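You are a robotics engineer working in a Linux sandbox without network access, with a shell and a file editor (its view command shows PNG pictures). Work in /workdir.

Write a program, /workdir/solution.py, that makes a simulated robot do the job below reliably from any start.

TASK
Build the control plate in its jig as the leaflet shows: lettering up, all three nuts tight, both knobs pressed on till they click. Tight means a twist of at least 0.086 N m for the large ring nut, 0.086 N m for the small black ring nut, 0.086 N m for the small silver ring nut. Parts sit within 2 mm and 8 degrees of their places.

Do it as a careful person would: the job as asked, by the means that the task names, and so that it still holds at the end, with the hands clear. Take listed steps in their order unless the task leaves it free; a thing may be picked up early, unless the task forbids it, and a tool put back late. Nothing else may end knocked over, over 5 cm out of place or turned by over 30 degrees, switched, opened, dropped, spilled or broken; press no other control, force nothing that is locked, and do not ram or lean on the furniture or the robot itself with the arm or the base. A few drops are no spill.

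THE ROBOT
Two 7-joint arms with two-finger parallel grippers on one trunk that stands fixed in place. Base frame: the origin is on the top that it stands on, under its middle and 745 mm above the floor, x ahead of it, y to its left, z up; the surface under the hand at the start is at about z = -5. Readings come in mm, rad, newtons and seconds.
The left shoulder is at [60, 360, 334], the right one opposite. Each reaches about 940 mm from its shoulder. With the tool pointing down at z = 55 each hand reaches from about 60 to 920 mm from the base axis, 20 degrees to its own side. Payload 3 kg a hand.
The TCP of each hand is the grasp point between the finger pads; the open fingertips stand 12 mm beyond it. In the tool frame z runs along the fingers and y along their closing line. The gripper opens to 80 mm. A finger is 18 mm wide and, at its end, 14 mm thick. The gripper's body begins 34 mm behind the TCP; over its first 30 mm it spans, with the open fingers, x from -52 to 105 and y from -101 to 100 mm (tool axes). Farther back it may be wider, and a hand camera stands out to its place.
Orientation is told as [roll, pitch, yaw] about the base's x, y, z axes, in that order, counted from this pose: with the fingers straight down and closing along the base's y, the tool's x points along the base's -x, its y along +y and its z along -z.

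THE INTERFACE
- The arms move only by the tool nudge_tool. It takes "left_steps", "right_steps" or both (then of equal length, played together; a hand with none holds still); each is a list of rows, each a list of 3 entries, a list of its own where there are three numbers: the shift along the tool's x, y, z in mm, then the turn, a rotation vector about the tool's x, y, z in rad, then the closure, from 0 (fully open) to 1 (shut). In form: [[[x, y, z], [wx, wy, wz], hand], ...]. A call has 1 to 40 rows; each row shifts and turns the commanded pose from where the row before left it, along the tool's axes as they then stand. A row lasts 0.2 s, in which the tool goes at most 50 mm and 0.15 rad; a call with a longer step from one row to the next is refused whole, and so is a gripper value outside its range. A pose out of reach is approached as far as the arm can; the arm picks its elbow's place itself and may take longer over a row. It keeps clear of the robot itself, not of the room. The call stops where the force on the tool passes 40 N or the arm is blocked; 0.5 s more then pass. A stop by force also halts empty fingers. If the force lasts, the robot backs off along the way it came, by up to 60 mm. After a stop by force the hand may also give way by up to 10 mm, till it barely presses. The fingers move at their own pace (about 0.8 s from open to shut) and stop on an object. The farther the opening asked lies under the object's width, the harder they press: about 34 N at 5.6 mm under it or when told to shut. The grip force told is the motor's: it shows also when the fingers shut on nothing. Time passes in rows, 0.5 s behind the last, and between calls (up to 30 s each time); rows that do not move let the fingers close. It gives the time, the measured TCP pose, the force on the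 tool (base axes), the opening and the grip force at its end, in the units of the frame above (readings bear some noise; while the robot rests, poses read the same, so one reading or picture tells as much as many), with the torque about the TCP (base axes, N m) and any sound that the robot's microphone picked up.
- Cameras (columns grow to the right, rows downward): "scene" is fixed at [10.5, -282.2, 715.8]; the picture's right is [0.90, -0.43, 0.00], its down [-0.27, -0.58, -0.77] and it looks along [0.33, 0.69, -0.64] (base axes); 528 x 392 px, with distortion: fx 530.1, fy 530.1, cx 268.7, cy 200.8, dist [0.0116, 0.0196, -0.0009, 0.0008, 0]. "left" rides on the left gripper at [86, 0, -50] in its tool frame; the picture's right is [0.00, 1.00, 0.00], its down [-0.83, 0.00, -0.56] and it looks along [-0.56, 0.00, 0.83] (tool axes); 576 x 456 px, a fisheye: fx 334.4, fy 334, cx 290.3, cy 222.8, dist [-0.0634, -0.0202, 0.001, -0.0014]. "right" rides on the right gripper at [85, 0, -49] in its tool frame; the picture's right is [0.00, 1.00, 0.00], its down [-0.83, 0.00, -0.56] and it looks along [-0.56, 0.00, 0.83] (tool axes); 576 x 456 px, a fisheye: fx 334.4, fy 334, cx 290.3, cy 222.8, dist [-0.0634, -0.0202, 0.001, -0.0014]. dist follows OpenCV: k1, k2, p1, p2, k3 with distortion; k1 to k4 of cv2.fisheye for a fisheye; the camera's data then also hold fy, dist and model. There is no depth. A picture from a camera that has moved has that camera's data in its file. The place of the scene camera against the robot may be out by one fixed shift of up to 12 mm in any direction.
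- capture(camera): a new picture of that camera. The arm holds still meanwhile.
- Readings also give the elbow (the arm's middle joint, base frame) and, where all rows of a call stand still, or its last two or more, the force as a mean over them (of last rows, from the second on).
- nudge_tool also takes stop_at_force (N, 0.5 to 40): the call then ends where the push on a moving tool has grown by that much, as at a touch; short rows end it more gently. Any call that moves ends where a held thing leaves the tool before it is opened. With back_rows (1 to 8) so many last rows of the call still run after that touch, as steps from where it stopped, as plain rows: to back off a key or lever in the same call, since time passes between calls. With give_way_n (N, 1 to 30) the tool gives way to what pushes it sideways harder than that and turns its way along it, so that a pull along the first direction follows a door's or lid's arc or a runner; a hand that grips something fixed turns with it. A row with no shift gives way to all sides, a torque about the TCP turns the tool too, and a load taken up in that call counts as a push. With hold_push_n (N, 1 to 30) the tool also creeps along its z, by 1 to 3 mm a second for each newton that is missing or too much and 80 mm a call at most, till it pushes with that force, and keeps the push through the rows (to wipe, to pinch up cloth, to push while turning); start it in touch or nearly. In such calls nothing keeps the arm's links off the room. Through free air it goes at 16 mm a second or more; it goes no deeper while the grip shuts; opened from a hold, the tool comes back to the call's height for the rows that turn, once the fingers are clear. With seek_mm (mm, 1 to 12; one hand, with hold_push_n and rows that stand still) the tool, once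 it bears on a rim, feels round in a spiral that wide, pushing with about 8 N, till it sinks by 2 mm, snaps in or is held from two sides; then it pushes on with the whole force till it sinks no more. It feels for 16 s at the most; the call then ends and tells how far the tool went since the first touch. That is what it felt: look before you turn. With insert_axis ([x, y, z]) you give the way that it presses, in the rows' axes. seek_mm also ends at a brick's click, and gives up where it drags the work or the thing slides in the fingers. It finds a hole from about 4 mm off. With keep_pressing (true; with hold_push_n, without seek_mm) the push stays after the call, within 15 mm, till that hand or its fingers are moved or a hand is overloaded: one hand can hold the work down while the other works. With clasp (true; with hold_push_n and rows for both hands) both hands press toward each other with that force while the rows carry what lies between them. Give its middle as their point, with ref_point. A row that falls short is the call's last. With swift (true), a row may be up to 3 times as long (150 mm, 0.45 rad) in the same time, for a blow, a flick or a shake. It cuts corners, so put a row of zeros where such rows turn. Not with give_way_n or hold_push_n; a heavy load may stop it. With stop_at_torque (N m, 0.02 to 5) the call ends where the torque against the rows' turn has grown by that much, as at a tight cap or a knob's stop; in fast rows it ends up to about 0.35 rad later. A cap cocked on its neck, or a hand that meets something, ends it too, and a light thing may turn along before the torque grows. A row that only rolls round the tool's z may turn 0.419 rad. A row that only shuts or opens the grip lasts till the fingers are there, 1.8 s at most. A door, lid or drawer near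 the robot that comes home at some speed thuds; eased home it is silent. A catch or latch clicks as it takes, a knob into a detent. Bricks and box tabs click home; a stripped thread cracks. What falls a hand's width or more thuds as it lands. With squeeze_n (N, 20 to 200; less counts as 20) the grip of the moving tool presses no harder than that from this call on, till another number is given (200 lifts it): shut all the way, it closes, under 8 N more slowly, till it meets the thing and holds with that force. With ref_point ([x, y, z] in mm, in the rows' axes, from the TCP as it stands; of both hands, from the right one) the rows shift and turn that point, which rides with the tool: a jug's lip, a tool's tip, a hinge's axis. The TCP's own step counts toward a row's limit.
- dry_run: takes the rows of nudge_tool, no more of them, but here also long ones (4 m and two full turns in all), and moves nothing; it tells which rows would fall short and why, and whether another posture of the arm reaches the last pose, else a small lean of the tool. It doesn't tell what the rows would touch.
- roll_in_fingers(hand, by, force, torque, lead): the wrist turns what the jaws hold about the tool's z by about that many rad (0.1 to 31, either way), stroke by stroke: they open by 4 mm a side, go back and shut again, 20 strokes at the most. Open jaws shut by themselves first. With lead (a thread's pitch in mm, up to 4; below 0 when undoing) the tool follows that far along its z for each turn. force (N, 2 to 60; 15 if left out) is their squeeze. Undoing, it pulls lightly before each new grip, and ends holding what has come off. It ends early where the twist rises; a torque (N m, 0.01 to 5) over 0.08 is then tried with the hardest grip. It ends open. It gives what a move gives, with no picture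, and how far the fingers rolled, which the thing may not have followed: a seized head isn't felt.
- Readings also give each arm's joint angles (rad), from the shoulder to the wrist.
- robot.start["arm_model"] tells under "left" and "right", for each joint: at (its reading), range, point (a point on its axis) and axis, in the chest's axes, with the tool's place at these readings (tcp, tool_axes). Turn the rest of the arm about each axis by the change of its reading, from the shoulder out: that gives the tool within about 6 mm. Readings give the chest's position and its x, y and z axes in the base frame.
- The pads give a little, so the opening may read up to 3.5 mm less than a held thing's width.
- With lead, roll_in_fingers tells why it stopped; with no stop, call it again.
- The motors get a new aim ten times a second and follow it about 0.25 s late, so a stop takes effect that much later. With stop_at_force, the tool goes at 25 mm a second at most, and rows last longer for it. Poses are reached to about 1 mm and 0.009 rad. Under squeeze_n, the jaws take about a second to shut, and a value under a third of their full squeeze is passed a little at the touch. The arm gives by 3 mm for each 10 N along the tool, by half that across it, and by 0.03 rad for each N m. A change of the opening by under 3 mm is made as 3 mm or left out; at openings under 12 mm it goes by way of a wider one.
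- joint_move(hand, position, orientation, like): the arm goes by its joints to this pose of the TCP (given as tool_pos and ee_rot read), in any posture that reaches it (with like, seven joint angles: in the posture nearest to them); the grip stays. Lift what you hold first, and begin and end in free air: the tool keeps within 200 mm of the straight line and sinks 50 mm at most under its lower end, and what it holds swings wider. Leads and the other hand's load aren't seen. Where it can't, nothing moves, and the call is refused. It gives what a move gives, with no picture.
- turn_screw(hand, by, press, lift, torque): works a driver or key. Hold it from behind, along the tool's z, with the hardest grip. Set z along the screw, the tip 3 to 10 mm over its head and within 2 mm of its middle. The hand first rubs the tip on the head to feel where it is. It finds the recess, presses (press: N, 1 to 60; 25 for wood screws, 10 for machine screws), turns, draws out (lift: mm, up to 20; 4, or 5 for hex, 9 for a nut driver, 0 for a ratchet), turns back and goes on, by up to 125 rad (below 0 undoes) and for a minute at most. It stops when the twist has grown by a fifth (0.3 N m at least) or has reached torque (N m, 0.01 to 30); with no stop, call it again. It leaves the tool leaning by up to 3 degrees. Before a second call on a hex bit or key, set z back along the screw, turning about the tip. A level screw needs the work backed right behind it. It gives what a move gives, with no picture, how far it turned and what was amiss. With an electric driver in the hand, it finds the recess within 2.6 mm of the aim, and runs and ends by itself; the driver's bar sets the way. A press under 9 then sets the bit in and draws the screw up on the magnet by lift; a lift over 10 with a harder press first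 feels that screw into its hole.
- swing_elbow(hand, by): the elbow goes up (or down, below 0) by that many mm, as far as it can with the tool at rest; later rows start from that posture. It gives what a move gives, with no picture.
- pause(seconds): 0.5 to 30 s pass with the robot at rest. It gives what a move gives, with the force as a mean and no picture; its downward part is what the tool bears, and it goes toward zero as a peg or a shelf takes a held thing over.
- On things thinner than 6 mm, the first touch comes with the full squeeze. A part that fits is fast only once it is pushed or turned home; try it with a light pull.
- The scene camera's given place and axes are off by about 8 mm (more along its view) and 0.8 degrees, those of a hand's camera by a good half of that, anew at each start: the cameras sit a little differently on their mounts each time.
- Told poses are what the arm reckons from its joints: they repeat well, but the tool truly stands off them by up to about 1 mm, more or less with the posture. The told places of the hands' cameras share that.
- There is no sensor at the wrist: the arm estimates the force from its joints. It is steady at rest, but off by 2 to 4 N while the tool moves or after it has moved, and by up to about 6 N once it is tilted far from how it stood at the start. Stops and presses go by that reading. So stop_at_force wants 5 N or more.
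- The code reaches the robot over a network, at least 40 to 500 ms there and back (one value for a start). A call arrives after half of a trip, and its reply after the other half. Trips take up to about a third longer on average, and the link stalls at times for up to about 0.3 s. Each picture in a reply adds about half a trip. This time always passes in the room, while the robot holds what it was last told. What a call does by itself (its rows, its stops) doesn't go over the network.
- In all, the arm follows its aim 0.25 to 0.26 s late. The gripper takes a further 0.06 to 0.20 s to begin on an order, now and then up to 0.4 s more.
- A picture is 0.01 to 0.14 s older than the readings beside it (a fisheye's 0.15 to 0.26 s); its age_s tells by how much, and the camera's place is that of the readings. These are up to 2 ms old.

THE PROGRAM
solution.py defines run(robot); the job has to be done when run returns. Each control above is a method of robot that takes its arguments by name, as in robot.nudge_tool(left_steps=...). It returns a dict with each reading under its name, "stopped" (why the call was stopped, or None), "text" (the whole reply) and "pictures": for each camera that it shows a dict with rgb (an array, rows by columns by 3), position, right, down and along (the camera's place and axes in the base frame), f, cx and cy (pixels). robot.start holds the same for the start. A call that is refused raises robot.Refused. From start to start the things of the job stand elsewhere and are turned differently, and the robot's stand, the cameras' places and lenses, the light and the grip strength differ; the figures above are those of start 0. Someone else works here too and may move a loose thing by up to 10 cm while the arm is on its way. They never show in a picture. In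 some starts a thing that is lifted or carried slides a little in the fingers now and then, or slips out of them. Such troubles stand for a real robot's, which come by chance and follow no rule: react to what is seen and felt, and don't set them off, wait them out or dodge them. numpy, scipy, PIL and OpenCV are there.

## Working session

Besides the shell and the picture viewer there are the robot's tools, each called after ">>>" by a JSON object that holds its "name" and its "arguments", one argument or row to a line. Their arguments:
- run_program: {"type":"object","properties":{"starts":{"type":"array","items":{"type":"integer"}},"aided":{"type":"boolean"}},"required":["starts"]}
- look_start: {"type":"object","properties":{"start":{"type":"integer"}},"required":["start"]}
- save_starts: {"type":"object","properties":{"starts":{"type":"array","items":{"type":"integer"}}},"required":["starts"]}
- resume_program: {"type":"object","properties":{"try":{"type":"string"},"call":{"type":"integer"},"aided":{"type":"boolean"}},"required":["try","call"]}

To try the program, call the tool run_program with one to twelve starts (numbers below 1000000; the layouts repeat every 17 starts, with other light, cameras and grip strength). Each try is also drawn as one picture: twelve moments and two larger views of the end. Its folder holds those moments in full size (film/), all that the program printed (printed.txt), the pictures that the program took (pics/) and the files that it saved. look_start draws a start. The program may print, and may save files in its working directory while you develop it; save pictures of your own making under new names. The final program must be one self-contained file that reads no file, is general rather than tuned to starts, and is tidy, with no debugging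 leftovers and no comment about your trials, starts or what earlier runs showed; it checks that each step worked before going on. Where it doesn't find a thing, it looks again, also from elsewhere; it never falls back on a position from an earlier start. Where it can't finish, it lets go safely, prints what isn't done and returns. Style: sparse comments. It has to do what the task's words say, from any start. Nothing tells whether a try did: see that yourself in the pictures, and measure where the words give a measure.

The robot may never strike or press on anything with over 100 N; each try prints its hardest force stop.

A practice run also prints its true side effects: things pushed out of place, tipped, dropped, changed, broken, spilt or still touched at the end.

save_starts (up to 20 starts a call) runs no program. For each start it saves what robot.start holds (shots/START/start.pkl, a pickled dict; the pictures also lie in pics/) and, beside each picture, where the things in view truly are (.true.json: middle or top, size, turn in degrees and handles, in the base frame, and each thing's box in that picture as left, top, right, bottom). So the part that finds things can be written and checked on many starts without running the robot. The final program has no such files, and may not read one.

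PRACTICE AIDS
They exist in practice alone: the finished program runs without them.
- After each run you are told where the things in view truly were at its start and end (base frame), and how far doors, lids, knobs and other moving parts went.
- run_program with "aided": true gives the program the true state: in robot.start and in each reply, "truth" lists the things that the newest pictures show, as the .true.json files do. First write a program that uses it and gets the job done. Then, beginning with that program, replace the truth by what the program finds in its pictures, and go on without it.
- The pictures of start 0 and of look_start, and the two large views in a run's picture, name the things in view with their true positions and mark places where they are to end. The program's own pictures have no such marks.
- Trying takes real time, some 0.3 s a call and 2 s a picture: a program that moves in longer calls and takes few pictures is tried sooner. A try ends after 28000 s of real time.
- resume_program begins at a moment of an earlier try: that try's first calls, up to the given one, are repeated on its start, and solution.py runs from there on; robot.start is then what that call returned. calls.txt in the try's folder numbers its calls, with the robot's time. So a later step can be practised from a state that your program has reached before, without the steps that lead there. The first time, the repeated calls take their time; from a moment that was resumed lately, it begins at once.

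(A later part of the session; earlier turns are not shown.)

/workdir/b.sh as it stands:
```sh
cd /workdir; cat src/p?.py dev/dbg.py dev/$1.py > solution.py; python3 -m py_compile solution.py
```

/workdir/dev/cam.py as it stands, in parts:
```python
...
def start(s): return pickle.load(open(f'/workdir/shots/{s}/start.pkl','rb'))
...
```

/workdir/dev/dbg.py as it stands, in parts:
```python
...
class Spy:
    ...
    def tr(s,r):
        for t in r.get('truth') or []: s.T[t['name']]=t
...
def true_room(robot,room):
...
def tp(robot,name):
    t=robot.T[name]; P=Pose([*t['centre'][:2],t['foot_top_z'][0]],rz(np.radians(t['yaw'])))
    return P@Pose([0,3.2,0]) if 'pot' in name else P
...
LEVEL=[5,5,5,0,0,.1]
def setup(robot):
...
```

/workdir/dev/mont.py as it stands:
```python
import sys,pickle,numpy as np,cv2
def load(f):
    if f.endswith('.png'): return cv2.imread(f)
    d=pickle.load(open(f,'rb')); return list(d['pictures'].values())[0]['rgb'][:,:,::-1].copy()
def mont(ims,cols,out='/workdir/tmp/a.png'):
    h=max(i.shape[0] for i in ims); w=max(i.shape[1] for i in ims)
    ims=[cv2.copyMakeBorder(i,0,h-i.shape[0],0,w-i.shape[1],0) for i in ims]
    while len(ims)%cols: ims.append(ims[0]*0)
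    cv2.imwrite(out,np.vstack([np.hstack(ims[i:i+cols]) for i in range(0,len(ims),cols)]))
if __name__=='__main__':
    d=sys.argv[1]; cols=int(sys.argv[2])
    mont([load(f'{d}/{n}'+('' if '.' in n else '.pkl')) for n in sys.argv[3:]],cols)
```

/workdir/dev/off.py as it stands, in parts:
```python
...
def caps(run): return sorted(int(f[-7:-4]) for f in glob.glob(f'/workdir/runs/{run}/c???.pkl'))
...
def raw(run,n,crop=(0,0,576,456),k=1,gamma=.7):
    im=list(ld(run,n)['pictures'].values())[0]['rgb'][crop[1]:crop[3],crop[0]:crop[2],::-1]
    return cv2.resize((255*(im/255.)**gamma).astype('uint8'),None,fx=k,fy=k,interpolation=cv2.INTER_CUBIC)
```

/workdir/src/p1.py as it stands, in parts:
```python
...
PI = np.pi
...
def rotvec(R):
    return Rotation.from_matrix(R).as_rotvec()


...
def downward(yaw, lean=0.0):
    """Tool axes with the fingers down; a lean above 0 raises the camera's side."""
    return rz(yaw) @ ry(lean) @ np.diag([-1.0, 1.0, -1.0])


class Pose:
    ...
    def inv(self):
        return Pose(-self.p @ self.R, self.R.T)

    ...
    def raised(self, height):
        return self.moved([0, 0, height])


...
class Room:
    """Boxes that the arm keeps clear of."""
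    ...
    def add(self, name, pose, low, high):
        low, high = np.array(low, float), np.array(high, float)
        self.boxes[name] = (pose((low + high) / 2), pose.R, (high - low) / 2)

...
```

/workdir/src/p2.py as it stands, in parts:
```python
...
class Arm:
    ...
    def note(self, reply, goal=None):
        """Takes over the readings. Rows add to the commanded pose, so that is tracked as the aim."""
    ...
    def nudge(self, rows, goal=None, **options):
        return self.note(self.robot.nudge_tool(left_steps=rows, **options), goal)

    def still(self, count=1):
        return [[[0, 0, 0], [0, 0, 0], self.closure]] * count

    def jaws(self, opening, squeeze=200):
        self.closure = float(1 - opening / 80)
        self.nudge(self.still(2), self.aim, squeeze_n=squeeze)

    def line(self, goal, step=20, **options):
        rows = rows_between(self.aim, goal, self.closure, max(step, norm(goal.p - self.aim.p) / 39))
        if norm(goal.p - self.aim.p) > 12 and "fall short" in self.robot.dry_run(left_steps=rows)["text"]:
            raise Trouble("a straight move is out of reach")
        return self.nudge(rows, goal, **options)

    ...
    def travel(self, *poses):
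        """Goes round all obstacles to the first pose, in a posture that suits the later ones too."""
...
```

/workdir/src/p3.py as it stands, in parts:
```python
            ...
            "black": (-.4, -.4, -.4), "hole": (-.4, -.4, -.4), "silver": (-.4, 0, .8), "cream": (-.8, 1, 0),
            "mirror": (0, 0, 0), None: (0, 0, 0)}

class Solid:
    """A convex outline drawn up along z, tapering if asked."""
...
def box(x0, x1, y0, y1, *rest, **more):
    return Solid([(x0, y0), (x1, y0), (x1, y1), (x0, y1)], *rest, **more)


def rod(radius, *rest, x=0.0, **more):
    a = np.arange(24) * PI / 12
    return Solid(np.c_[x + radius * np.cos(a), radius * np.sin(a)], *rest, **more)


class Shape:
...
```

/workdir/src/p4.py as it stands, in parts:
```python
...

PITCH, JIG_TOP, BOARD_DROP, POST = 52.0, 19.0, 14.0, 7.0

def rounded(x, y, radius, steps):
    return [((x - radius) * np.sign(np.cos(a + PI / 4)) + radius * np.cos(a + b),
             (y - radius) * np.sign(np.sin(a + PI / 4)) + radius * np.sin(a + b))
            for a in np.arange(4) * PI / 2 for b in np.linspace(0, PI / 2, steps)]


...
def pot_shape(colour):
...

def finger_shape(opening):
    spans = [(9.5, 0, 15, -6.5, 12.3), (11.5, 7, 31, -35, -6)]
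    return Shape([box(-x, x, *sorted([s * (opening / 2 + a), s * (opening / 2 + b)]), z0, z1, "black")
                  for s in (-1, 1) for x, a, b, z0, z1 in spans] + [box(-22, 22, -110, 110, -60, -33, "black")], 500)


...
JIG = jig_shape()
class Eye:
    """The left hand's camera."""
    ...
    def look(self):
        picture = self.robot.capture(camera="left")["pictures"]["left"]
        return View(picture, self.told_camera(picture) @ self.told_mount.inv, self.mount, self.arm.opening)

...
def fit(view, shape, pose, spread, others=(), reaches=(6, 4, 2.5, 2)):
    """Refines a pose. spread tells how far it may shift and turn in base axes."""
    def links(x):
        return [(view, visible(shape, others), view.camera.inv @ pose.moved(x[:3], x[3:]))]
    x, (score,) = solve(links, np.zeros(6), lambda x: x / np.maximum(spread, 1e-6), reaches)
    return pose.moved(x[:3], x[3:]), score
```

View /workdir/tmp/a.png

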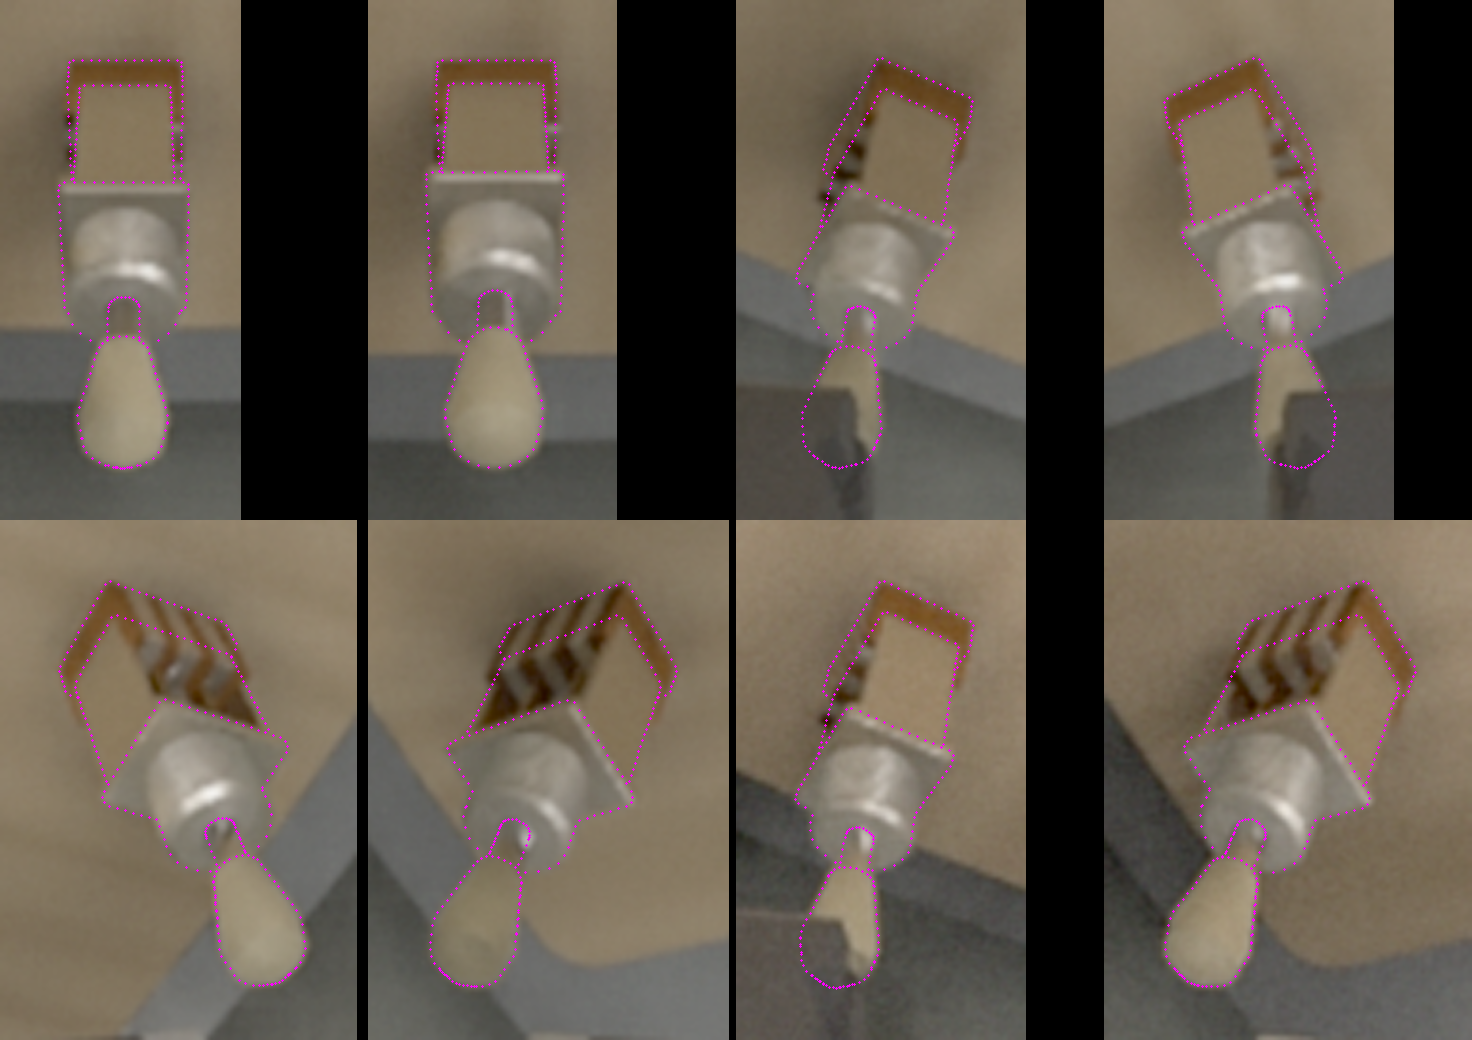

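```bash
cd /workdir && python3 - <<'E'
s=open('src/p4.py').read()
s=s.replace('''def finger_shape(''','''def switch_shape():
    return Shape([box(-8.35, 8.35, -6.5, 6.5, 0, 5, "brown"), box(-7, 7, -6.2, 6.2, 5, 15, "brown"),
                  *[box(x - .6, x + .6, -5.1, 5.1, 5, 23.4, "mirror") for x in (-7.55, 7.55)],
                  box(-8, 8, -6.5, 6.5, 23.3, 24.7, "silver"), rod(5.65, 24.7, 33.2, "silver"),
                  rod(1.5, 33.2, 39.8, "mirror"), rod(2.45, 39.8, 48.2, "cream", taper=1.66),
                  rod(4.07, 48.2, 51.1, "cream", taper=0.85), rod(3.46, 51.1, 52.8, "cream", taper=0.4)])


def plate_shape():
    return Shape([Solid(rounded(78, 17.88, 9.2, 2), 0, 2, "brass"),
                  *[rod(r, 2, 2.01, "hole", x=x) for r, x in ((6.2, -PITCH), (4.33, 0), (4.33, PITCH))]], 2.0)


def nut_shape(radius, colour, sides):
    return Shape([rod(radius, 0, 5.9, sides, ends=colour), rod(radius - 2.9, 5.9, 5.91, "bore")])


def knob_shape(colour):
    return Shape([rod(9.75, 0, 14.5, colour), rod(9.5, 14.5, 17.2, colour, taper=0.64),
                  rod(6.1, 17.2, 18, colour, taper=0.33)])


def finger_shape(''')
s=s.replace("PITCH, JIG_TOP, BOARD_DROP, POST = 52.0, 19.0, 14.0, 7.0","PITCH, JIG_TOP, BOARD_DROP, POST = 52.0, 19.0, 14.0, 7.0")
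open('src/p4.py','w').write(s)
s=open('src/p3.py').read()
s=s.replace('"mirror": (0, 0, 0), None','"mirror": (0, 0, 0), "bore": (0, 0, 0), None')
open('src/p3.py','w').write(s)
E
cat >> dev/dbg.py <<'E'
SH={'toggle switch':switch_shape(),'blue volume pot':pot_shape('blue'),'green tone pot':pot_shape('green'),'brass control plate':plate_shape(),'large ring nut':nut_shape(9.17,'silver','mirror'),'small black ring nut':nut_shape(7.17,'black','black'),'small silver ring nut':nut_shape(7.17,'silver','mirror'),'black dome knob':knob_shape('black'),'cream dome knob':knob_shape('cream')}
def resume(robot,run):
    robot=Spy(robot); room=Room(); arm=Arm(robot,room); eye=Eye(robot,arm)
    eye.told_mount,eye.mount,J=[Pose(*a) for a in pickle.load(open(f'/workdir/runs/{run}/cal.pkl','rb'))]
    pickle.dump([(m.p,m.R) for m in (eye.told_mount,eye.mount,J)],open('cal.pkl','wb'))
    T=dict(robot.T); robot.tr(pickle.load(open(f'/workdir/runs/{run}/c004.pkl','rb'))); robot.T.update(T); true_room(robot,room)
    if robot.start['left_finger_force']>5: arm.closure=1.0
    return robot,room,arm,eye,J
def pd(A,B): d=A.inv@B; return np.r_[d.p,rotvec(d.R)*1e3].round(2)
class X:
    def __init__(s,robot,room,arm,eye,B): s.robot,s.room,s.arm,s.eye,s.B=robot,room,arm,eye,B; s.built=[]
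    def pick(s,name,rel,w,up,sq=25):
        arm=s.arm; S=SH[name]; P=tp(s.robot,name); G=P@rel; arm.jaws(w)
        arm.travel(G.raised(up),G); v=s.eye.look(); P2,sc=fit(v,S,P,[5,5,1,0,0,.1 if S.radius>20 else 0]); print(name,s.robot.n,pd(P,P2),round(sc,2))
        del s.room.boxes[name]
        arm.line(P2@rel,10); arm.jaws(0,sq); arm.line(arm.aim.raised(30),10)
        v=s.eye.look(); H,sc=fit(v,S,v.tool@rel.inv,[1,1,1,.03,.03,.03]); print('  w',arm.opening,'held',s.robot.n,pd(v.tool@rel.inv,H),round(sc,2))
        arm.load=rel.inv(S.corners[::3]); s.rel=rel; s.name=name
    def over(s,x,z,zend):
        arm=s.arm; rel=s.rel; S=SH[s.name]
        arm.travel(s.B@Pose([x,0,z+7])@rel,s.B@Pose([x,0,zend])@rel)
        v=s.eye.look(); H,sc=fit(v,S,v.tool@rel.inv,[.5,.5,.3,.002,.002,.002]); print('  held',s.robot.n,pd(v.tool@rel.inv,H),round(sc,2))
        s.rel=H.inv@v.tool; s.J,sc=fit(v,JIG,s.B,LEVEL,[(S,H)]+s.built); print('  jig',pd(s.B,s.J),round(sc,2)); s.x=x
    def to(s,z,step=1.5,**k):
        r=s.arm.line(s.J@Pose([s.x,0,z])@s.rel,step,**k); s.at(r)
    def at(s,r): print('  at',pd(s.J,s.arm.pose@s.rel.inv),s.arm.force,s.arm.opening,[l[:230] for l in r['text'].split('\n') if not l.startswith(('left_','right_','chest','time_s','left joints allow','right joints allow','hardest','stops so'))])
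    def drop(s,w,up,z):
        s.eye.look(); s.arm.jaws(w); s.arm.load=np.zeros((0,3)); s.arm.line(s.arm.aim.raised(up),10); S=SH[s.name]
        v=s.eye.look(); H,sc=fit(v,S,s.J@Pose([s.x,0,z]),[2,2,2,.05,.05,.05],[(JIG,s.J)]+s.built); print('  placed',s.robot.n,pd(s.J,H),round(sc,2),s.robot.T[s.name])
        s.room.add(s.name,H,S.low,S.high); s.built.append((S,s.J@Pose([s.x,0,z])))
E
cat > dev/e9.py <<'E'
def run(robot):
    x=X(*setup(robot))
    x.pick('toggle switch',Pose([0,0,28],downward(PI)),34,44); x.over(-52,19,10); x.to(6,stop_at_force=8); x.drop(30,42,10)
    x.pick('blue volume pot',Pose([0,0,28],downward(PI/2)),34,36); x.over(0,19,10); x.to(6,stop_at_force=8); x.drop(30,34,10)
    x.pick('green tone pot',Pose([0,0,28],downward(-PI/2)),34,36); x.over(52,19,10); x.to(6,stop_at_force=8); x.drop(30,34,10)
    x.pick('brass control plate',Pose([0,0,7],downward(PI)),50,30); x.over(0,63,34); x.to(46,3,stop_at_force=8); x.eye.look(); x.to(31,stop_at_force=8); x.drop(50,36,34.6)
    x.pick('large ring nut',Pose([0,0,13],downward(-PI/2)),34,20); x.over(-52,63,38); x.to(46,3,stop_at_force=8); x.eye.look(); x.to(35,1,stop_at_force=6); x.eye.look()
E
sh b.sh e9
```

```text
(no output)
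```

>>> {"name": "run_program", "arguments": {
  "starts": [11],
  "aided": true
}}

```text
start 11: the program ran to its end; ended at 139 s after 121 calls; force stops 0; side effects: cp nut toggle is still touched; picture: runs/015_start11/film.png
truly, at the start (base frame, mm): toggle switch middle [251.0, 662.0, 31.0], turned -91.0 degrees; blue volume pot middle [395.0, 478.0, 27.0], turned -58.0 degrees; green tone pot middle [418.0, 611.0, 13.0], turned 119.0 degrees; brass control plate middle [351.0, 615.0, 13.0], turned -91.0 degrees; large ring nut middle [251.0, 277.0, 14.0], turned -91.0 degrees; small black ring nut middle [251.0, 225.0, 14.0], turned -91.0 degrees; black dome knob middle [336.0, 246.0, 20.0], turned -91.0 degrees; small silver ring nut middle [250.0, 173.0, 14.0], turned -91.0 degrees; cream dome knob middle [335.0, 190.0, 20.0], turned -91.0 degrees; alloy jig middle [298.0, 416.0, 14.0], turned -91.0 degrees; control plate work board middle [298.0, 416.0, 4.0], turned -91.0 degrees; control plate leaflet middle [574.0, 351.0, 123.0], turned -83.0 degrees; double-coil pickup leaflet middle [544.0, -177.0, 123.0], turned -91.0 degrees; black bobbin middle [329.0, 56.0, 10.0], turned -91.0 degrees; bar magnet middle [344.0, -44.0, 13.0], turned -91.0 degrees; cream bobbin middle [259.0, 57.0, 10.0], turned -91.0 degrees
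truly, at the end (base frame, mm): toggle switch middle [300.0, 469.0, 41.0], turned -91.0 degrees; blue volume pot middle [296.0, 417.0, 37.0], turned -91.0 degrees; green tone pot middle [295.0, 365.0, 37.0], turned -91.0 degrees; brass control plate middle [299.0, 417.0, 41.0], turned -91.0 degrees; large ring nut middle [300.0, 469.0, 49.0], turned -82.0 degrees; small black ring nut middle [251.0, 225.0, 14.0], turned -91.0 degrees; black dome knob middle [336.0, 246.0, 20.0], turned -91.0 degrees; small silver ring nut middle [250.0, 173.0, 14.0], turned -91.0 degrees; cream dome knob middle [335.0, 190.0, 20.0], turned -91.0 degrees; alloy jig middle [299.0, 417.0, 14.0], turned -91.0 degrees; control plate work board middle [298.0, 416.0, 4.0], turned -91.0 degrees; control plate leaflet middle [574.0, 351.0, 123.0], turned -83.0 degrees; double-coil pickup leaflet middle [544.0, -177.0, 123.0], turned -91.0 degrees; black bobbin middle [329.0, 56.0, 10.0], turned -91.0 degrees; cream bobbin middle [259.0, 57.0, 10.0], turned -91.0 degrees
7.2 held 40 [-0.04  0.23  1.21 -7.59  2.85 -0.04] 0.79
  held 44 [ 0.04  0.53  1.06 -1.68  0.21 -0.01] 0.78
  jig [-0.44 -0.23  0.52  0.   -0.    1.21] 0.89
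  at [-0.    1.05 10.04  2.31 -2.8  -2.29] [-0.8  0.2  0.2] 17.2 ["stopped in row 13 (left hand): the force on the tool changed by as much as was asked; the commanded pose now lies on the row's line, as far along as the tool got"]
  placed 51 [ -0.63   1.15   9.2   -0.08  -3.84 -10.39] 0.8 {'name': 'blue volume pot', 'centre': [295.0, 417.0, 37.0], 'size': [18.0, 24.0, 44.0], 'yaw': -91.0, 'tilt': 0, 'foot_top_z': [14.0, 59.0]}
green tone pot 56 [-0.39 -0.49  0.45  0.    0.   -5.16] 0.76
  w 17.2 held 62 [-0.02  0.63  0.61  5.9   0.44 -4.2 ] 0.84
  held 68 [-0.02  0.5   0.57  1.05  0.87  0.1 ] 0.76
  jig [-1.17  0.72  0.43 -0.    0.    2.71] 0.87
  at [52.04 -0.1  10.25  5.05 -1.13 -0.26] [-0.5  0.2  1.8] 17.2 ["stopped in row 14 (left hand): the force on the tool changed by as much as was asked; the commanded pose now lies on the row's line, as far along as the tool got"]
  placed 75 [51.4   0.12  9.55 10.98  1.44 -3.04] 0.73 {'name': 'green tone pot', 'centre': [295.0, 365.0, 37.0], 'size': [18.0, 24.0, 44.0], 'yaw': -91.0, 'tilt': 0, 'foot_top_z': [14.0, 59.0]}
brass control plate 79 [ 0.68 -0.24  0.29  0.   -0.    6.38] 0.88
  w 35.5 held 85 [ 0.01 -0.02  0.2   5.59 -4.64  0.51] 0.85
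  held 88 [ 0.14  0.05  0.28  0.02 -3.92 -2.43] 0.78
  jig [-0.93  0.85  0.03 -0.   -0.    2.05] 0.97
  at [-0.24 -0.11 45.85  2.01  1.09  2.65] [-0.4 -0.2 -0.8] 35.5 []
  at [-0.24 -0.01 35.25  2.01  1.08  1.65] [-0.5  0.8  0.1] 35.5 ["stopped in row 9 (left hand): the force on the tool changed by as much as was asked; the commanded pose now lies on the row's line, as far along as the tool got"]
  placed 98 [ 0.24  0.32 34.92 -3.79 -7.23  3.37] 0.89 {'name': 'brass control plate', 'centre': [299.0, 417.0, 41.0], 'size': [156.0, 36.0, 2.0], 'yaw': -90.0, 'tilt': 0, 'foot_top_z': [39.0, 42.0]}
large ring nut 102 [-0.49  0.01 -0.63  0.    0.   -0.  ] 0.86
  w 18.2 held 108 [-0.05 -0.37  1.07  0.29  0.5   0.36] 0.89
  held 111 [-0.06 -0.85  0.65 -0.33 -0.04  0.  ] 0.82
  jig [-1.66  0.85 -0.25  0.    0.    3.29] 0.89
  at [-52.09   0.25  45.81  -2.33  -0.03  -4.94] [-0.9  0.2  0.3] 18.2 []
  at [-52.18  -0.05  41.41  -2.33  -0.04  -2.94] [-0.5 -0.2  0.9] 18.0 ["stopped in row 6 (left hand): the force on the tool changed by as much as was asked; the commanded pose now lies on the row's line, as far along as the tool got"]
```

```bash
cd /workdir/dev; head -12 ../runs/015_start11/printed.txt | cut -c1-200; tail -3 ../runs/015_start11/calls.txt; python3 -c "
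from off import *
r='015_start11'; print(caps(r))
mont([raw(r,n,(138,120,438,440),2) for n in (88,91,98,108,111,caps(r)[-1])],3)"
```

```text
[0.98 0.97 0.97 0.98 0.94] [-2.538  1.094  0.564] [-0.002  0.002  0.001]
jig [ 0.012 -0.063  0.096] 0.0065155098051690175 0.9441647515968098
toggle switch 13 [ 0.65  0.55  0.85  0.   -0.   13.43] 0.78
  w 12.2 held 19 [ -0.51   0.01  -0.69  -2.87 -20.02  -3.23] 0.75
  held 23 [ 0.02  0.02  0.05 -1.   -0.27 -0.25] 0.64
  jig [-0.19  0.34  0.07  0.    0.    0.08] 0.94
  at [-51.86  -0.54  10.78   1.     3.73   1.81] [0.2 0.7 1.4] 12.2 ["stopped in row 13 (left hand): the force on the tool changed by as much as was asked; the commanded pose now lies on the row's lin
  placed 30 [-52.14  -0.35   9.54   0.31 -12.45   9.48] 0.68 {'name': 'toggle switch', 'centre': [299.0, 468.0, 41.0], 'size': [17.0, 13.0, 52.0], 'yaw': -90.0, 'tilt': 0, 'foot_top_z': [14.0, 67.0]}
blue volume pot 34 [-0.11  0.88 -0.11 -0.    0.   -6.32] 0.76
  w 17.2 held 40 [-0.04  0.23  1.21 -7.59  2.85 -0.04] 0.79
  held 44 [ 0.04  0.53  1.06 -1.68  0.21 -0.01] 0.78
  jig [-0.44 -0.23  0.52  0.   -0.    1.21] 0.89
114 136.8 s capture
115 138.8 s nudge_tool
116 138.9 s capture
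[1, 4, 7, 10, 13, 19, 23, 26, 30, 34, 40, 44, 47, 51, 56, 62, 68, 71, 75, 79, 85, 88, 91, 94, 98, 102, 108, 111, 114, 116]
```

View /workdir/tmp/a.png

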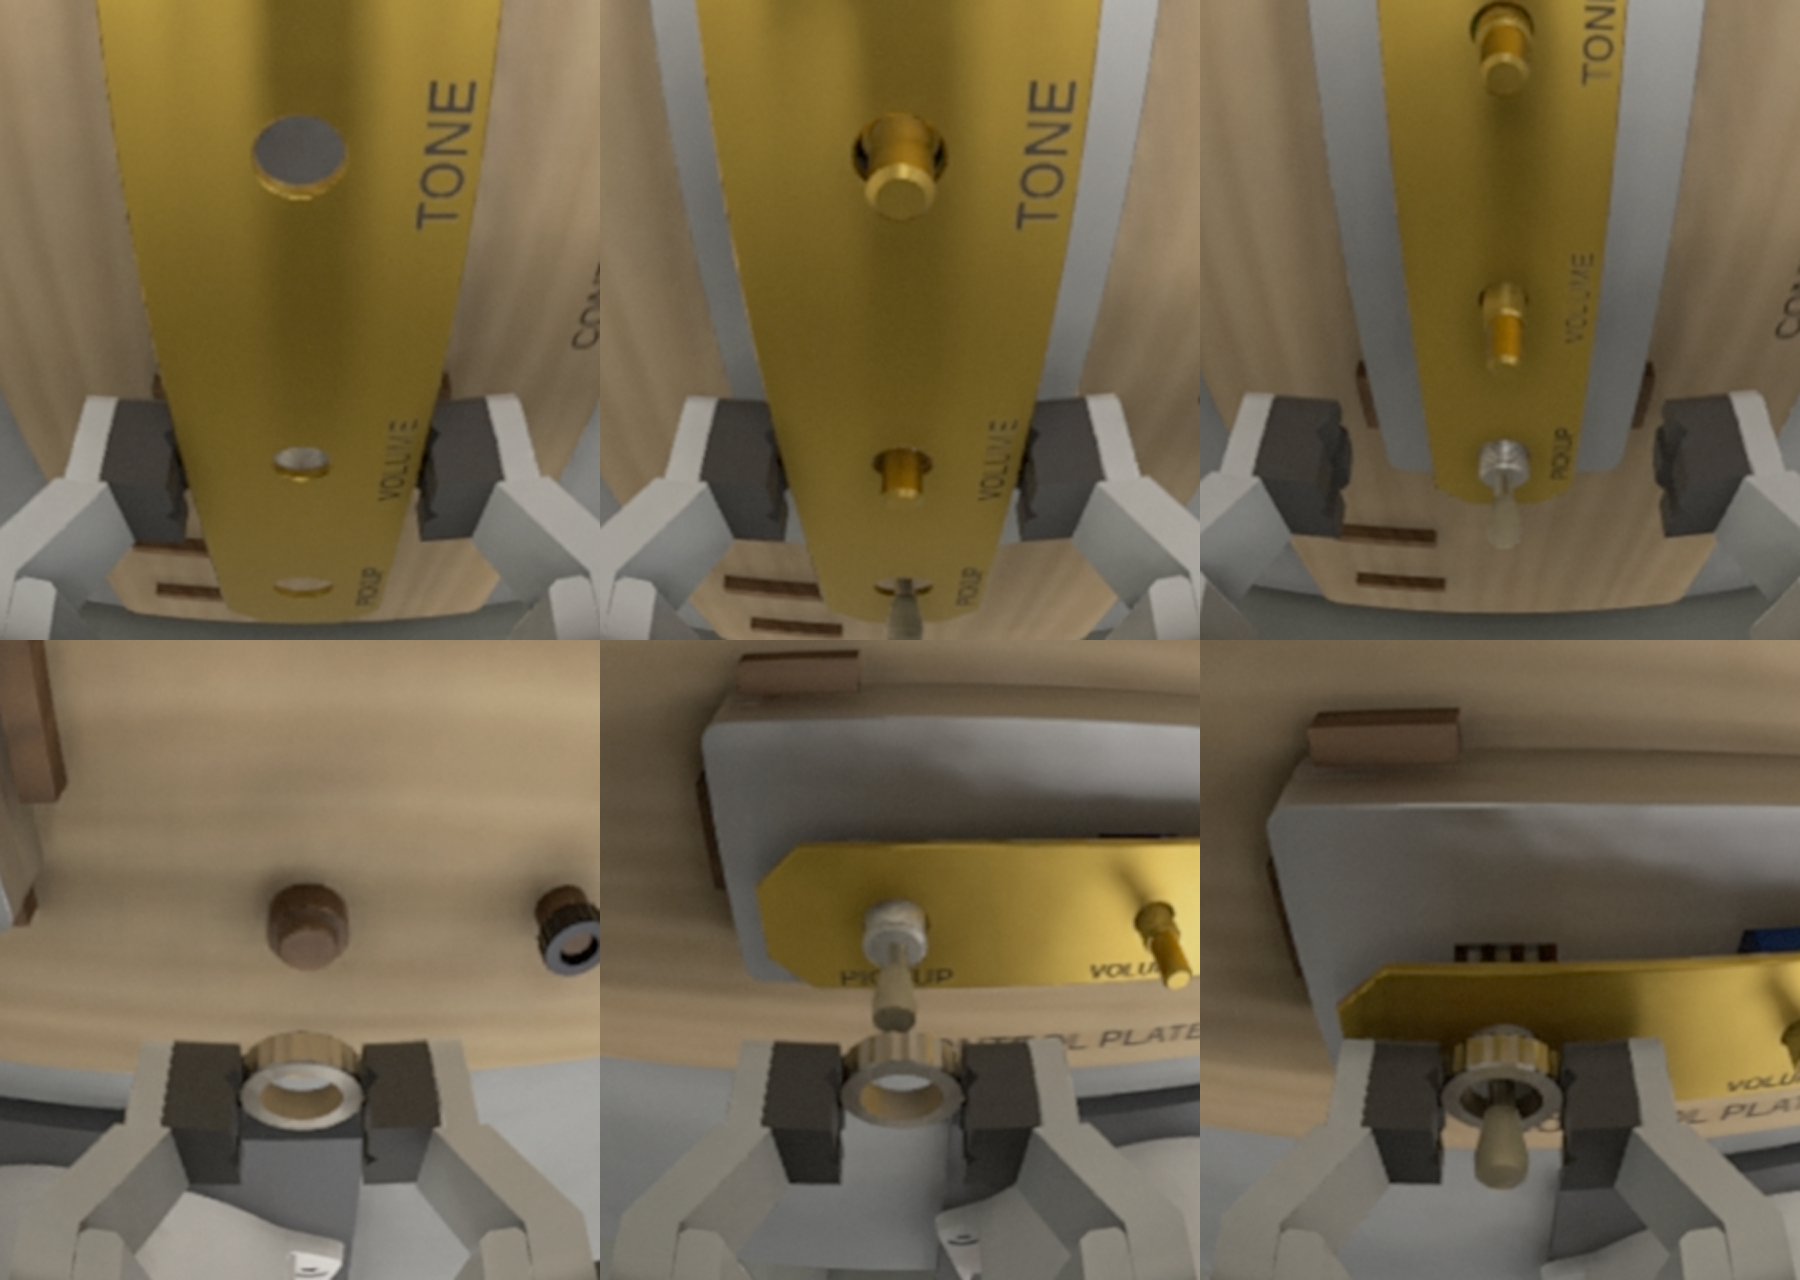

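```bash
cd /workdir && cat > dev/e8.py <<'E'
def run(robot):
    x=X(*resume(robot,'015_start11')); robot,arm=x.robot,x.arm; x.J=x.B; x.rel=Pose([0,0,13],downward(-PI/2)); n='large ring nut'
    for by in (1.0,3.0,6.28,12,12):
        r=arm.note(robot.roll_in_fingers(hand='left',by=by,force=15,torque=0.13,lead=1.0)); x.at(r); x.eye.look(); print(r['time_s'],r['left_ft_torque'],robot.T[n],robot.T['toggle switch']['yaw'],arm.q)
        if 'tight' in r['text']: break
E
sh b.sh e8
```

```text
(no output)
```

>>> {"name": "resume_program", "arguments": {
  "try": "015_start11",
  "call": 115,
  "aided": true
}}

```text
start 11: the program ran to its end; ended at 277 s after 11 calls; force stops 0; side effects: none; picture: runs/016_start11/film.png
truly, at the start (base frame, mm): toggle switch middle [251.0, 662.0, 31.0], turned -91.0 degrees; blue volume pot middle [395.0, 478.0, 27.0], turned -58.0 degrees; green tone pot middle [418.0, 611.0, 13.0], turned 119.0 degrees; brass control plate middle [351.0, 615.0, 13.0], turned -91.0 degrees; large ring nut middle [251.0, 277.0, 14.0], turned -91.0 degrees; small black ring nut middle [251.0, 225.0, 14.0], turned -91.0 degrees; black dome knob middle [336.0, 246.0, 20.0], turned -91.0 degrees; small silver ring nut middle [250.0, 173.0, 14.0], turned -91.0 degrees; cream dome knob middle [335.0, 190.0, 20.0], turned -91.0 degrees; alloy jig middle [298.0, 416.0, 14.0], turned -91.0 degrees; control plate work board middle [298.0, 416.0, 4.0], turned -91.0 degrees; control plate leaflet middle [574.0, 351.0, 123.0], turned -83.0 degrees; double-coil pickup leaflet middle [544.0, -177.0, 123.0], turned -91.0 degrees; black bobbin middle [329.0, 56.0, 10.0], turned -91.0 degrees; bar magnet middle [344.0, -44.0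, 13.0], turned -91.0 degrees; cream bobbin middle [259.0, 57.0, 10.0], turned -91.0 degrees
truly, at the end (base frame, mm): toggle switch middle [299.0, 469.0, 41.0], turned -94.0 degrees; blue volume pot middle [295.0, 417.0, 37.0], turned -91.0 degrees; green tone pot middle [294.0, 365.0, 37.0], turned -91.0 degrees; brass control plate middle [298.0, 417.0, 41.0], turned -91.0 degrees; large ring nut middle [299.0, 469.0, 45.0], turned 124.0 degrees; small black ring nut middle [251.0, 225.0, 14.0], turned -91.0 degrees; black dome knob middle [336.0, 246.0, 20.0], turned -91.0 degrees; small silver ring nut middle [250.0, 173.0, 14.0], turned -91.0 degrees; cream dome knob middle [335.0, 190.0, 20.0], turned -91.0 degrees; alloy jig middle [298.0, 417.0, 14.0], turned -91.0 degrees; control plate work board middle [298.0, 416.0, 4.0], turned -91.0 degrees; control plate leaflet middle [574.0, 351.0, 123.0], turned -83.0 degrees; double-coil pickup leaflet middle [544.0, -177.0, 123.0], turned -91.0 degrees; black bobbin middle [329.0, 56.0, 10.0], turned -91.0 degrees; cream bobbin middle [259.0, 57.0, 10.0], turned -91.0 degrees
  at [ -53.84    2.3    42.8     1.75   -3.33 -995.66] [-0.8 -0.3 -1.1] 29.4 ['fingers rolled: 0.995', 'strokes: 1']
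143.8 [0.06, -0.02, -0.04] {'name': 'large ring nut', 'centre': [301.0, 470.0, 50.0], 'size': [19.0, 18.0, 6.0], 'yaw': -147.0, 'tilt': 11, 'foot_top_z': [45.0, 55.0]} -91.0 [-1.204  0.401  1.009  2.724  2.084 -0.384 -0.215]
  at [ -52.99    2.41   42.3    -0.     -0.   2285.53] [-0.6  0.3 -1.4] 29.6 ['fingers rolled: 3.002', 'strokes: 2']
153.0 [0.05, -0.08, 0.04] {'name': 'large ring nut', 'centre': [299.0, 469.0, 49.0], 'size': [19.0, 18.0, 6.0], 'yaw': 57.0, 'tilt': 0, 'foot_top_z': [46.0, 52.0]} -91.0 [-1.436  0.604  1.239  2.791  1.77  -0.579 -2.937]
  at [ -52.52    0.2    41.7    -4.47   -0.72 2286.52] [-1.6  1.  -0.4] 28.6 ['fingers rolled: 6.283', 'strokes: 3']
181.3 [-0.03, -0.06, 0.1] {'name': 'large ring nut', 'centre': [299.0, 469.0, 48.0], 'size': [19.0, 18.0, 6.0], 'yaw': 59.0, 'tilt': 0, 'foot_top_z': [45.0, 51.0]} -93.0 [-1.44   0.606  1.237  2.793  1.772 -0.578 -2.941]
  at [ -52.78    0.19   40.3    -1.02   13.27 2857.51] [-0.7  0.1 -0.7] 28.6 ['fingers rolled: 12.008', 'strokes: 5']
228.4 [0.0, 0.06, -0.1] {'name': 'large ring nut', 'centre': [299.0, 469.0, 47.0], 'size': [19.0, 18.0, 6.0], 'yaw': 92.0, 'tilt': 0, 'foot_top_z': [44.0, 50.0]} -94.0 [-1.388  0.562  1.194  2.78   1.813 -0.539 -2.396]
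  at [  -53.14     0.61    38.91   -19.36    -8.44 -2875.61] [-1.1  0.7 -0.5] 28.6 ['fingers rolled: 12.008', 'strokes: 5']
276.9 [-0.11, -0.1, 0.02] {'name': 'large ring nut', 'centre': [299.0, 469.0, 45.0], 'size': [19.0, 18.0, 6.0], 'yaw': 124.0, 'tilt': 0, 'foot_top_z': [42.0, 48.0]} -94.0 [-1.285  0.478  1.112  2.775  1.871 -0.461 -1.868]
```

```bash
cd /workdir && tail -3 runs/016_start11/calls.txt; cat > dev/e8.py <<'E'
def run(robot):
    x=X(*resume(robot,'015_start11')); robot,arm=x.robot,x.arm; x.J=x.B; x.rel=Pose([0,0,13],downward(-PI/2)); n='large ring nut'
    for by in (12,6,3):
        r=arm.note(robot.roll_in_fingers(hand='left',by=by,force=15,torque=0.13,lead=0.75)); x.at(r); x.eye.look(); print(r['time_s'],r['left_ft_torque'],robot.T[n],robot.T['toggle switch']['yaw'],arm.q)
    print(r['text']); print({k:v for k,v in r.items() if not k.startswith(('left','right','text','truth','chest'))})
E
sh b.sh e8
```

```text
124 228.5 s capture
125 276.9 s roll_in_fingers
126 277.1 s capture
```

>>> {"name": "resume_program", "arguments": {
  "try": "016_start11",
  "call": 125,
  "aided": true
}}

```text
start 11: the program ran to its end; ended at 333 s after 7 calls; force stops 0; side effects: none; picture: runs/017_start11/film.png
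truly, at the start (base frame, mm): toggle switch middle [251.0, 662.0, 31.0], turned -91.0 degrees; blue volume pot middle [395.0, 478.0, 27.0], turned -58.0 degrees; green tone pot middle [418.0, 611.0, 13.0], turned 119.0 degrees; brass control plate middle [351.0, 615.0, 13.0], turned -91.0 degrees; large ring nut middle [251.0, 277.0, 14.0], turned -91.0 degrees; small black ring nut middle [251.0, 225.0, 14.0], turned -91.0 degrees; black dome knob middle [336.0, 246.0, 20.0], turned -91.0 degrees; small silver ring nut middle [250.0, 173.0, 14.0], turned -91.0 degrees; cream dome knob middle [335.0, 190.0, 20.0], turned -91.0 degrees; alloy jig middle [298.0, 416.0, 14.0], turned -91.0 degrees; control plate work board middle [298.0, 416.0, 4.0], turned -91.0 degrees; control plate leaflet middle [574.0, 351.0, 123.0], turned -83.0 degrees; double-coil pickup leaflet middle [544.0, -177.0, 123.0], turned -91.0 degrees; black bobbin middle [329.0, 56.0, 10.0], turned -91.0 degrees; bar magnet middle [344.0, -44.0, 13.0], turned -91.0 degrees; cream bobbin middle [259.0, 57.0, 10.0], turned -91.0 degrees
truly, at the end (base frame, mm): toggle switch middle [299.0, 469.0, 41.0], turned -94.0 degrees; blue volume pot middle [295.0, 417.0, 37.0], turned -91.0 degrees; green tone pot middle [295.0, 365.0, 37.0], turned -91.0 degrees; brass control plate middle [299.0, 417.0, 41.0], turned -91.0 degrees; large ring nut middle [299.0, 469.0, 45.0], turned -163.0 degrees; small black ring nut middle [251.0, 225.0, 14.0], turned -91.0 degrees; black dome knob middle [336.0, 246.0, 20.0], turned -91.0 degrees; small silver ring nut middle [250.0, 173.0, 14.0], turned -91.0 degrees; cream dome knob middle [335.0, 190.0, 20.0], turned -91.0 degrees; alloy jig middle [298.0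, 417.0, 14.0], turned -91.0 degrees; control plate work board middle [298.0, 416.0, 4.0], turned -91.0 degrees; control plate leaflet middle [574.0, 351.0, 123.0], turned -83.0 degrees; double-coil pickup leaflet middle [544.0, -177.0, 123.0], turned -91.0 degrees; black bobbin middle [329.0, 56.0, 10.0], turned -91.0 degrees; cream bobbin middle [259.0, 57.0, 10.0], turned -91.0 degrees
  at [  -52.69     0.16    38.41   -16.64    -2.01 -1614.57] [-1.6  0.6 -0.5] 28.6 ['fingers rolled: 4.625', 'strokes: 4', 'stopped: the twist at the wrist rose to the torque asked for']
309.8 [-0.11, -0.01, 0.06] {'name': 'large ring nut', 'centre': [299.0, 469.0, 45.0], 'size': [19.0, 18.0, 6.0], 'yaw': -163.0, 'tilt': 0, 'foot_top_z': [42.0, 48.0]} -93.0 [-0.972  0.349  0.775  2.69   2.246 -0.326 -0.981]
  at [  -52.78     0.28    38.21   -14.56    -2.3  -1694.59] [-0.5 -0.2 -0.1] 28.7 ['fingers rolled: 0.035', 'strokes: 2', 'stopped: the twist at the wrist rose to the torque asked for']
321.4 [0.01, 0.0, 0.03] {'name': 'large ring nut', 'centre': [299.0, 469.0, 45.0], 'size': [19.0, 18.0, 6.0], 'yaw': -163.0, 'tilt': 0, 'foot_top_z': [42.0, 48.0]} -93.0 [-0.993  0.353  0.801  2.698  2.211 -0.328 -1.025]
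  at [  -53.32     0.29    38.01   -16.32     0.23 -1798.57] [ 0.  -0.2 -1.4] 29.1 ['fingers rolled: 0.035', 'strokes: 2', 'stopped: the twist at the wrist rose to the torque asked for']
332.6 [-0.03, 0.12, -0.15] {'name': 'large ring nut', 'centre': [299.0, 469.0, 45.0], 'size': [19.0, 18.0, 6.0], 'yaw': -163.0, 'tilt': 0, 'foot_top_z': [42.0, 48.0]} -94.0 [-1.018  0.358  0.831  2.707  2.171 -0.335 -1.084]
time_s: 332.6
left_tool_pos: [299.0, 469.1, 55.1]
left_ee_rot: [0.011, -0.009, 1.332]
left_ft_force: [0.0, -0.2, -1.4]
left_mean force: [-0.01, -0.09, -1.32]
left_ft_torque: [-0.03, 0.12, -0.15]
left_opening: 29.1
left_finger_force: 0.0
left_joint angles: [-1.018, 0.358, 0.831, 2.707, 2.171, -0.335, -1.084]
left_elbow: [197.0, 466.7, 610.2]
right_tool_pos: [481.2, -379.2, 420.1]
right_ee_rot: [0.0, 0.0, 0.001]
right_ft_force: [2.0, 0.1, -1.0]
right_mean force: [2.08, 0.07, -0.89]
right_ft_torque: [0.12, 0.12, 0.02]
right_opening: 80.1
right_finger_force: 0.1
right_joint angles: [0.298, -0.456, -0.291, 2.286, -0.133, 1.297, 0.072]
right_elbow: [1.9, -402.8, 653.1]
chest position: [-0.1, 0.1, 333.9]
chest axes: [[1.0, 0.0, 0.0], [0.0, 1.0, 0.0], [0.0, 0.0, 1.0]]
fingers rolled: 0.035
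strokes: 2
stopped: the twist at the wrist rose to the torque asked for
{'stopped': 'the twist at the wrist rose to the torque asked for', 'time_s': 332.6, 'fingers rolled': 0.035, 'strokes': 2, 'pictures': {}}
```

```bash
cd /workdir && cat > dev/e8.py <<'E'
def run(robot):
    x=X(*resume(robot,'015_start11')); robot,arm=x.robot,x.arm; x.J=x.B; x.rel=Pose([0,0,13],downward(-PI/2)); n='large ring nut'
    for t in (.03,.05,.07,.09,.11,.13,.16,.2,.25,.3,.4,.5,.7,1.0):
        r=arm.note(robot.roll_in_fingers(hand='left',by=6 if t<.04 else 2,force=15,torque=t,lead=0.75)); x.eye.look(); print(t,r['fingers rolled'],r['strokes'],r['stopped'],[l for l in r['text'].split('\n') if 'sound' in l or 'crack' in l],robot.T[n]['yaw'],robot.T['toggle switch']['yaw'])
E
sh b.sh e8
```

```text
(no output)
```

>>> {"name": "resume_program", "arguments": {
  "try": "016_start11",
  "call": 125,
  "aided": true
}}

```text
start 11: the program ran to its end; ended at 543 s after 29 calls; force stops 0; side effects: none; picture: runs/018_start11/film.png
truly, at the start (base frame, mm): toggle switch middle [251.0, 662.0, 31.0], turned -91.0 degrees; blue volume pot middle [395.0, 478.0, 27.0], turned -58.0 degrees; green tone pot middle [418.0, 611.0, 13.0], turned 119.0 degrees; brass control plate middle [351.0, 615.0, 13.0], turned -91.0 degrees; large ring nut middle [251.0, 277.0, 14.0], turned -91.0 degrees; small black ring nut middle [251.0, 225.0, 14.0], turned -91.0 degrees; black dome knob middle [336.0, 246.0, 20.0], turned -91.0 degrees; small silver ring nut middle [250.0, 173.0, 14.0], turned -91.0 degrees; cream dome knob middle [335.0, 190.0, 20.0], turned -91.0 degrees; alloy jig middle [298.0, 416.0, 14.0], turned -91.0 degrees; control plate work board middle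 [298.0, 416.0, 4.0], turned -91.0 degrees; control plate leaflet middle [574.0, 351.0, 123.0], turned -83.0 degrees; double-coil pickup leaflet middle [544.0, -177.0, 123.0], turned -91.0 degrees; black bobbin middle [329.0, 56.0, 10.0], turned -91.0 degrees; bar magnet middle [344.0, -44.0, 13.0], turned -91.0 degrees; cream bobbin middle [259.0, 57.0, 10.0], turned -91.0 degrees
truly, at the end (base frame, mm): toggle switch middle [299.0, 468.0, 41.0], turned -95.0 degrees; blue volume pot middle [295.0, 416.0, 37.0], turned -91.0 degrees; green tone pot middle [294.0, 364.0, 37.0], turned -91.0 degrees; brass control plate middle [298.0, 416.0, 41.0], turned -92.0 degrees; large ring nut middle [299.0, 468.0, 45.0], turned 154.0 degrees; small black ring nut middle [251.0, 225.0, 14.0], turned -91.0 degrees; black dome knob middle [336.0, 246.0, 20.0], turned -91.0 degrees; small silver ring nut middle [250.0, 173.0, 14.0], turned -91.0 degrees; cream dome knob middle [335.0, 190.0, 20.0], turned -91.0 degrees; alloy jig middle [298.0, 416.0, 14.0], turned -91.0 degrees; control plate work board middle [298.0, 416.0, 4.0], turned -91.0 degrees; control plate leaflet middle [574.0, 351.0, 123.0], turned -83.0 degrees; double-coil pickup leaflet middle [544.0, -177.0, 123.0], turned -91.0 degrees; cream bobbin middle [259.0, 57.0, 10.0], turned -91.0 degrees; black bobbin middle [329.0, 56.0, 10.0], turned -91.0 degrees
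0.03 4.346 9 the twist at the wrist rose to the torque asked for [] -135.0 -94.0
0.05 0.035 2 the twist at the wrist rose to the torque asked for [] -140.0 -93.0
0.07 0.035 2 the twist at the wrist rose to the torque asked for [] -149.0 -93.0
0.09 0.052 2 the twist at the wrist rose to the torque asked for [] -155.0 -94.0
0.11 0.035 2 the twist at the wrist rose to the torque asked for [] -158.0 -93.0
0.13 0.035 2 the twist at the wrist rose to the torque asked for [] -163.0 -93.0
0.16 0.209 2 the twist at the wrist rose to the torque asked for [] 168.0 -93.0
0.2 0.035 2 the twist at the wrist rose to the torque asked for [] 156.0 -93.0
0.25 2.007 3 None [] 154.0 -94.0
0.3 2.007 3 None [] 154.0 -94.0
0.4 2.007 2 None [] 154.0 -94.0
0.5 2.007 2 None [] 154.0 -94.0
0.7 2.007 2 None [] 154.0 -95.0
1.0 2.007 2 None [] 154.0 -95.0
```

```bash
cd /workdir && tail -7 runs/017_start11/calls.txt; cat > dev/e8.py <<'E'
def run(robot):
    x=X(*resume(robot,'015_start11')); robot,arm=x.robot,x.arm; B=x.B
    x.built=[(SH[n],B@Pose([a,0,z])) for n,a,z in [('toggle switch',-52,10),('blue volume pot',0,10),('green tone pot',52,10),('brass control plate',0,34.7)]]
    arm.line(arm.aim.raised(35))
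    def tr(n): x.eye.look(); t=robot.T[n]; print('   T',robot.n,t['centre'],t['yaw'],t['tilt'],t['foot_top_z'],[robot.T[k]['yaw'] for k in ('blue volume pot','green tone pot')])
    for n,a in [('small black ring nut',0),('small silver ring nut',52)]:
        x.pick(n,Pose([0,0,13.5],downward(-PI/2+1)),30,20); x.over(a,55,38); x.to(46,3,stop_at_force=8); x.to(35,1,stop_at_force=5); tr(n)
        if a==0:
            x.at(arm.nudge([[[0,0,0],[0,0,.2],1]]*12,hold_push_n=4)); tr(n)
        else:
            x.at(arm.nudge([[[0,0,.05],[0,0,.2],1]]*12)); tr(n)
        P=arm.aim; x.at(arm.line(P.raised(2.5),1,stop_at_force=5)); tr(n); arm.line(P,1)
        for by in (31,20):
            r=arm.note(robot.roll_in_fingers(hand='left',by=by,force=15,torque=0.12,lead=0.75)); x.at(r); tr(n)
            if r['stopped']: break
        for t in (.14,.16,.18):
            r=arm.note(robot.roll_in_fingers(hand='left',by=1,force=15,torque=t,lead=0.75)); print(t,r['stopped']); tr(n)
        arm.load=np.zeros((0,3)); arm.jaws(30); arm.line(arm.aim.raised(35))
    for n,a in [('black dome knob',0),('cream dome knob',52)]:
        x.pick(n,Pose([0,0,15],downward(-PI/2)),34,24,200); x.over(a,55,43); x.to(40,1,stop_at_force=6); tr(n)
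        for f in (10,15,20,28):
            x.at(arm.nudge(arm.still(6),hold_push_n=f)); tr(n)
        x.drop(34,25,44)
E
sh b.sh e8
```

```text
126 277.1 s capture
127 309.8 s roll_in_fingers
128 310.0 s capture
129 321.4 s roll_in_fingers
130 321.5 s capture
131 332.6 s roll_in_fingers
132 332.8 s capture
```

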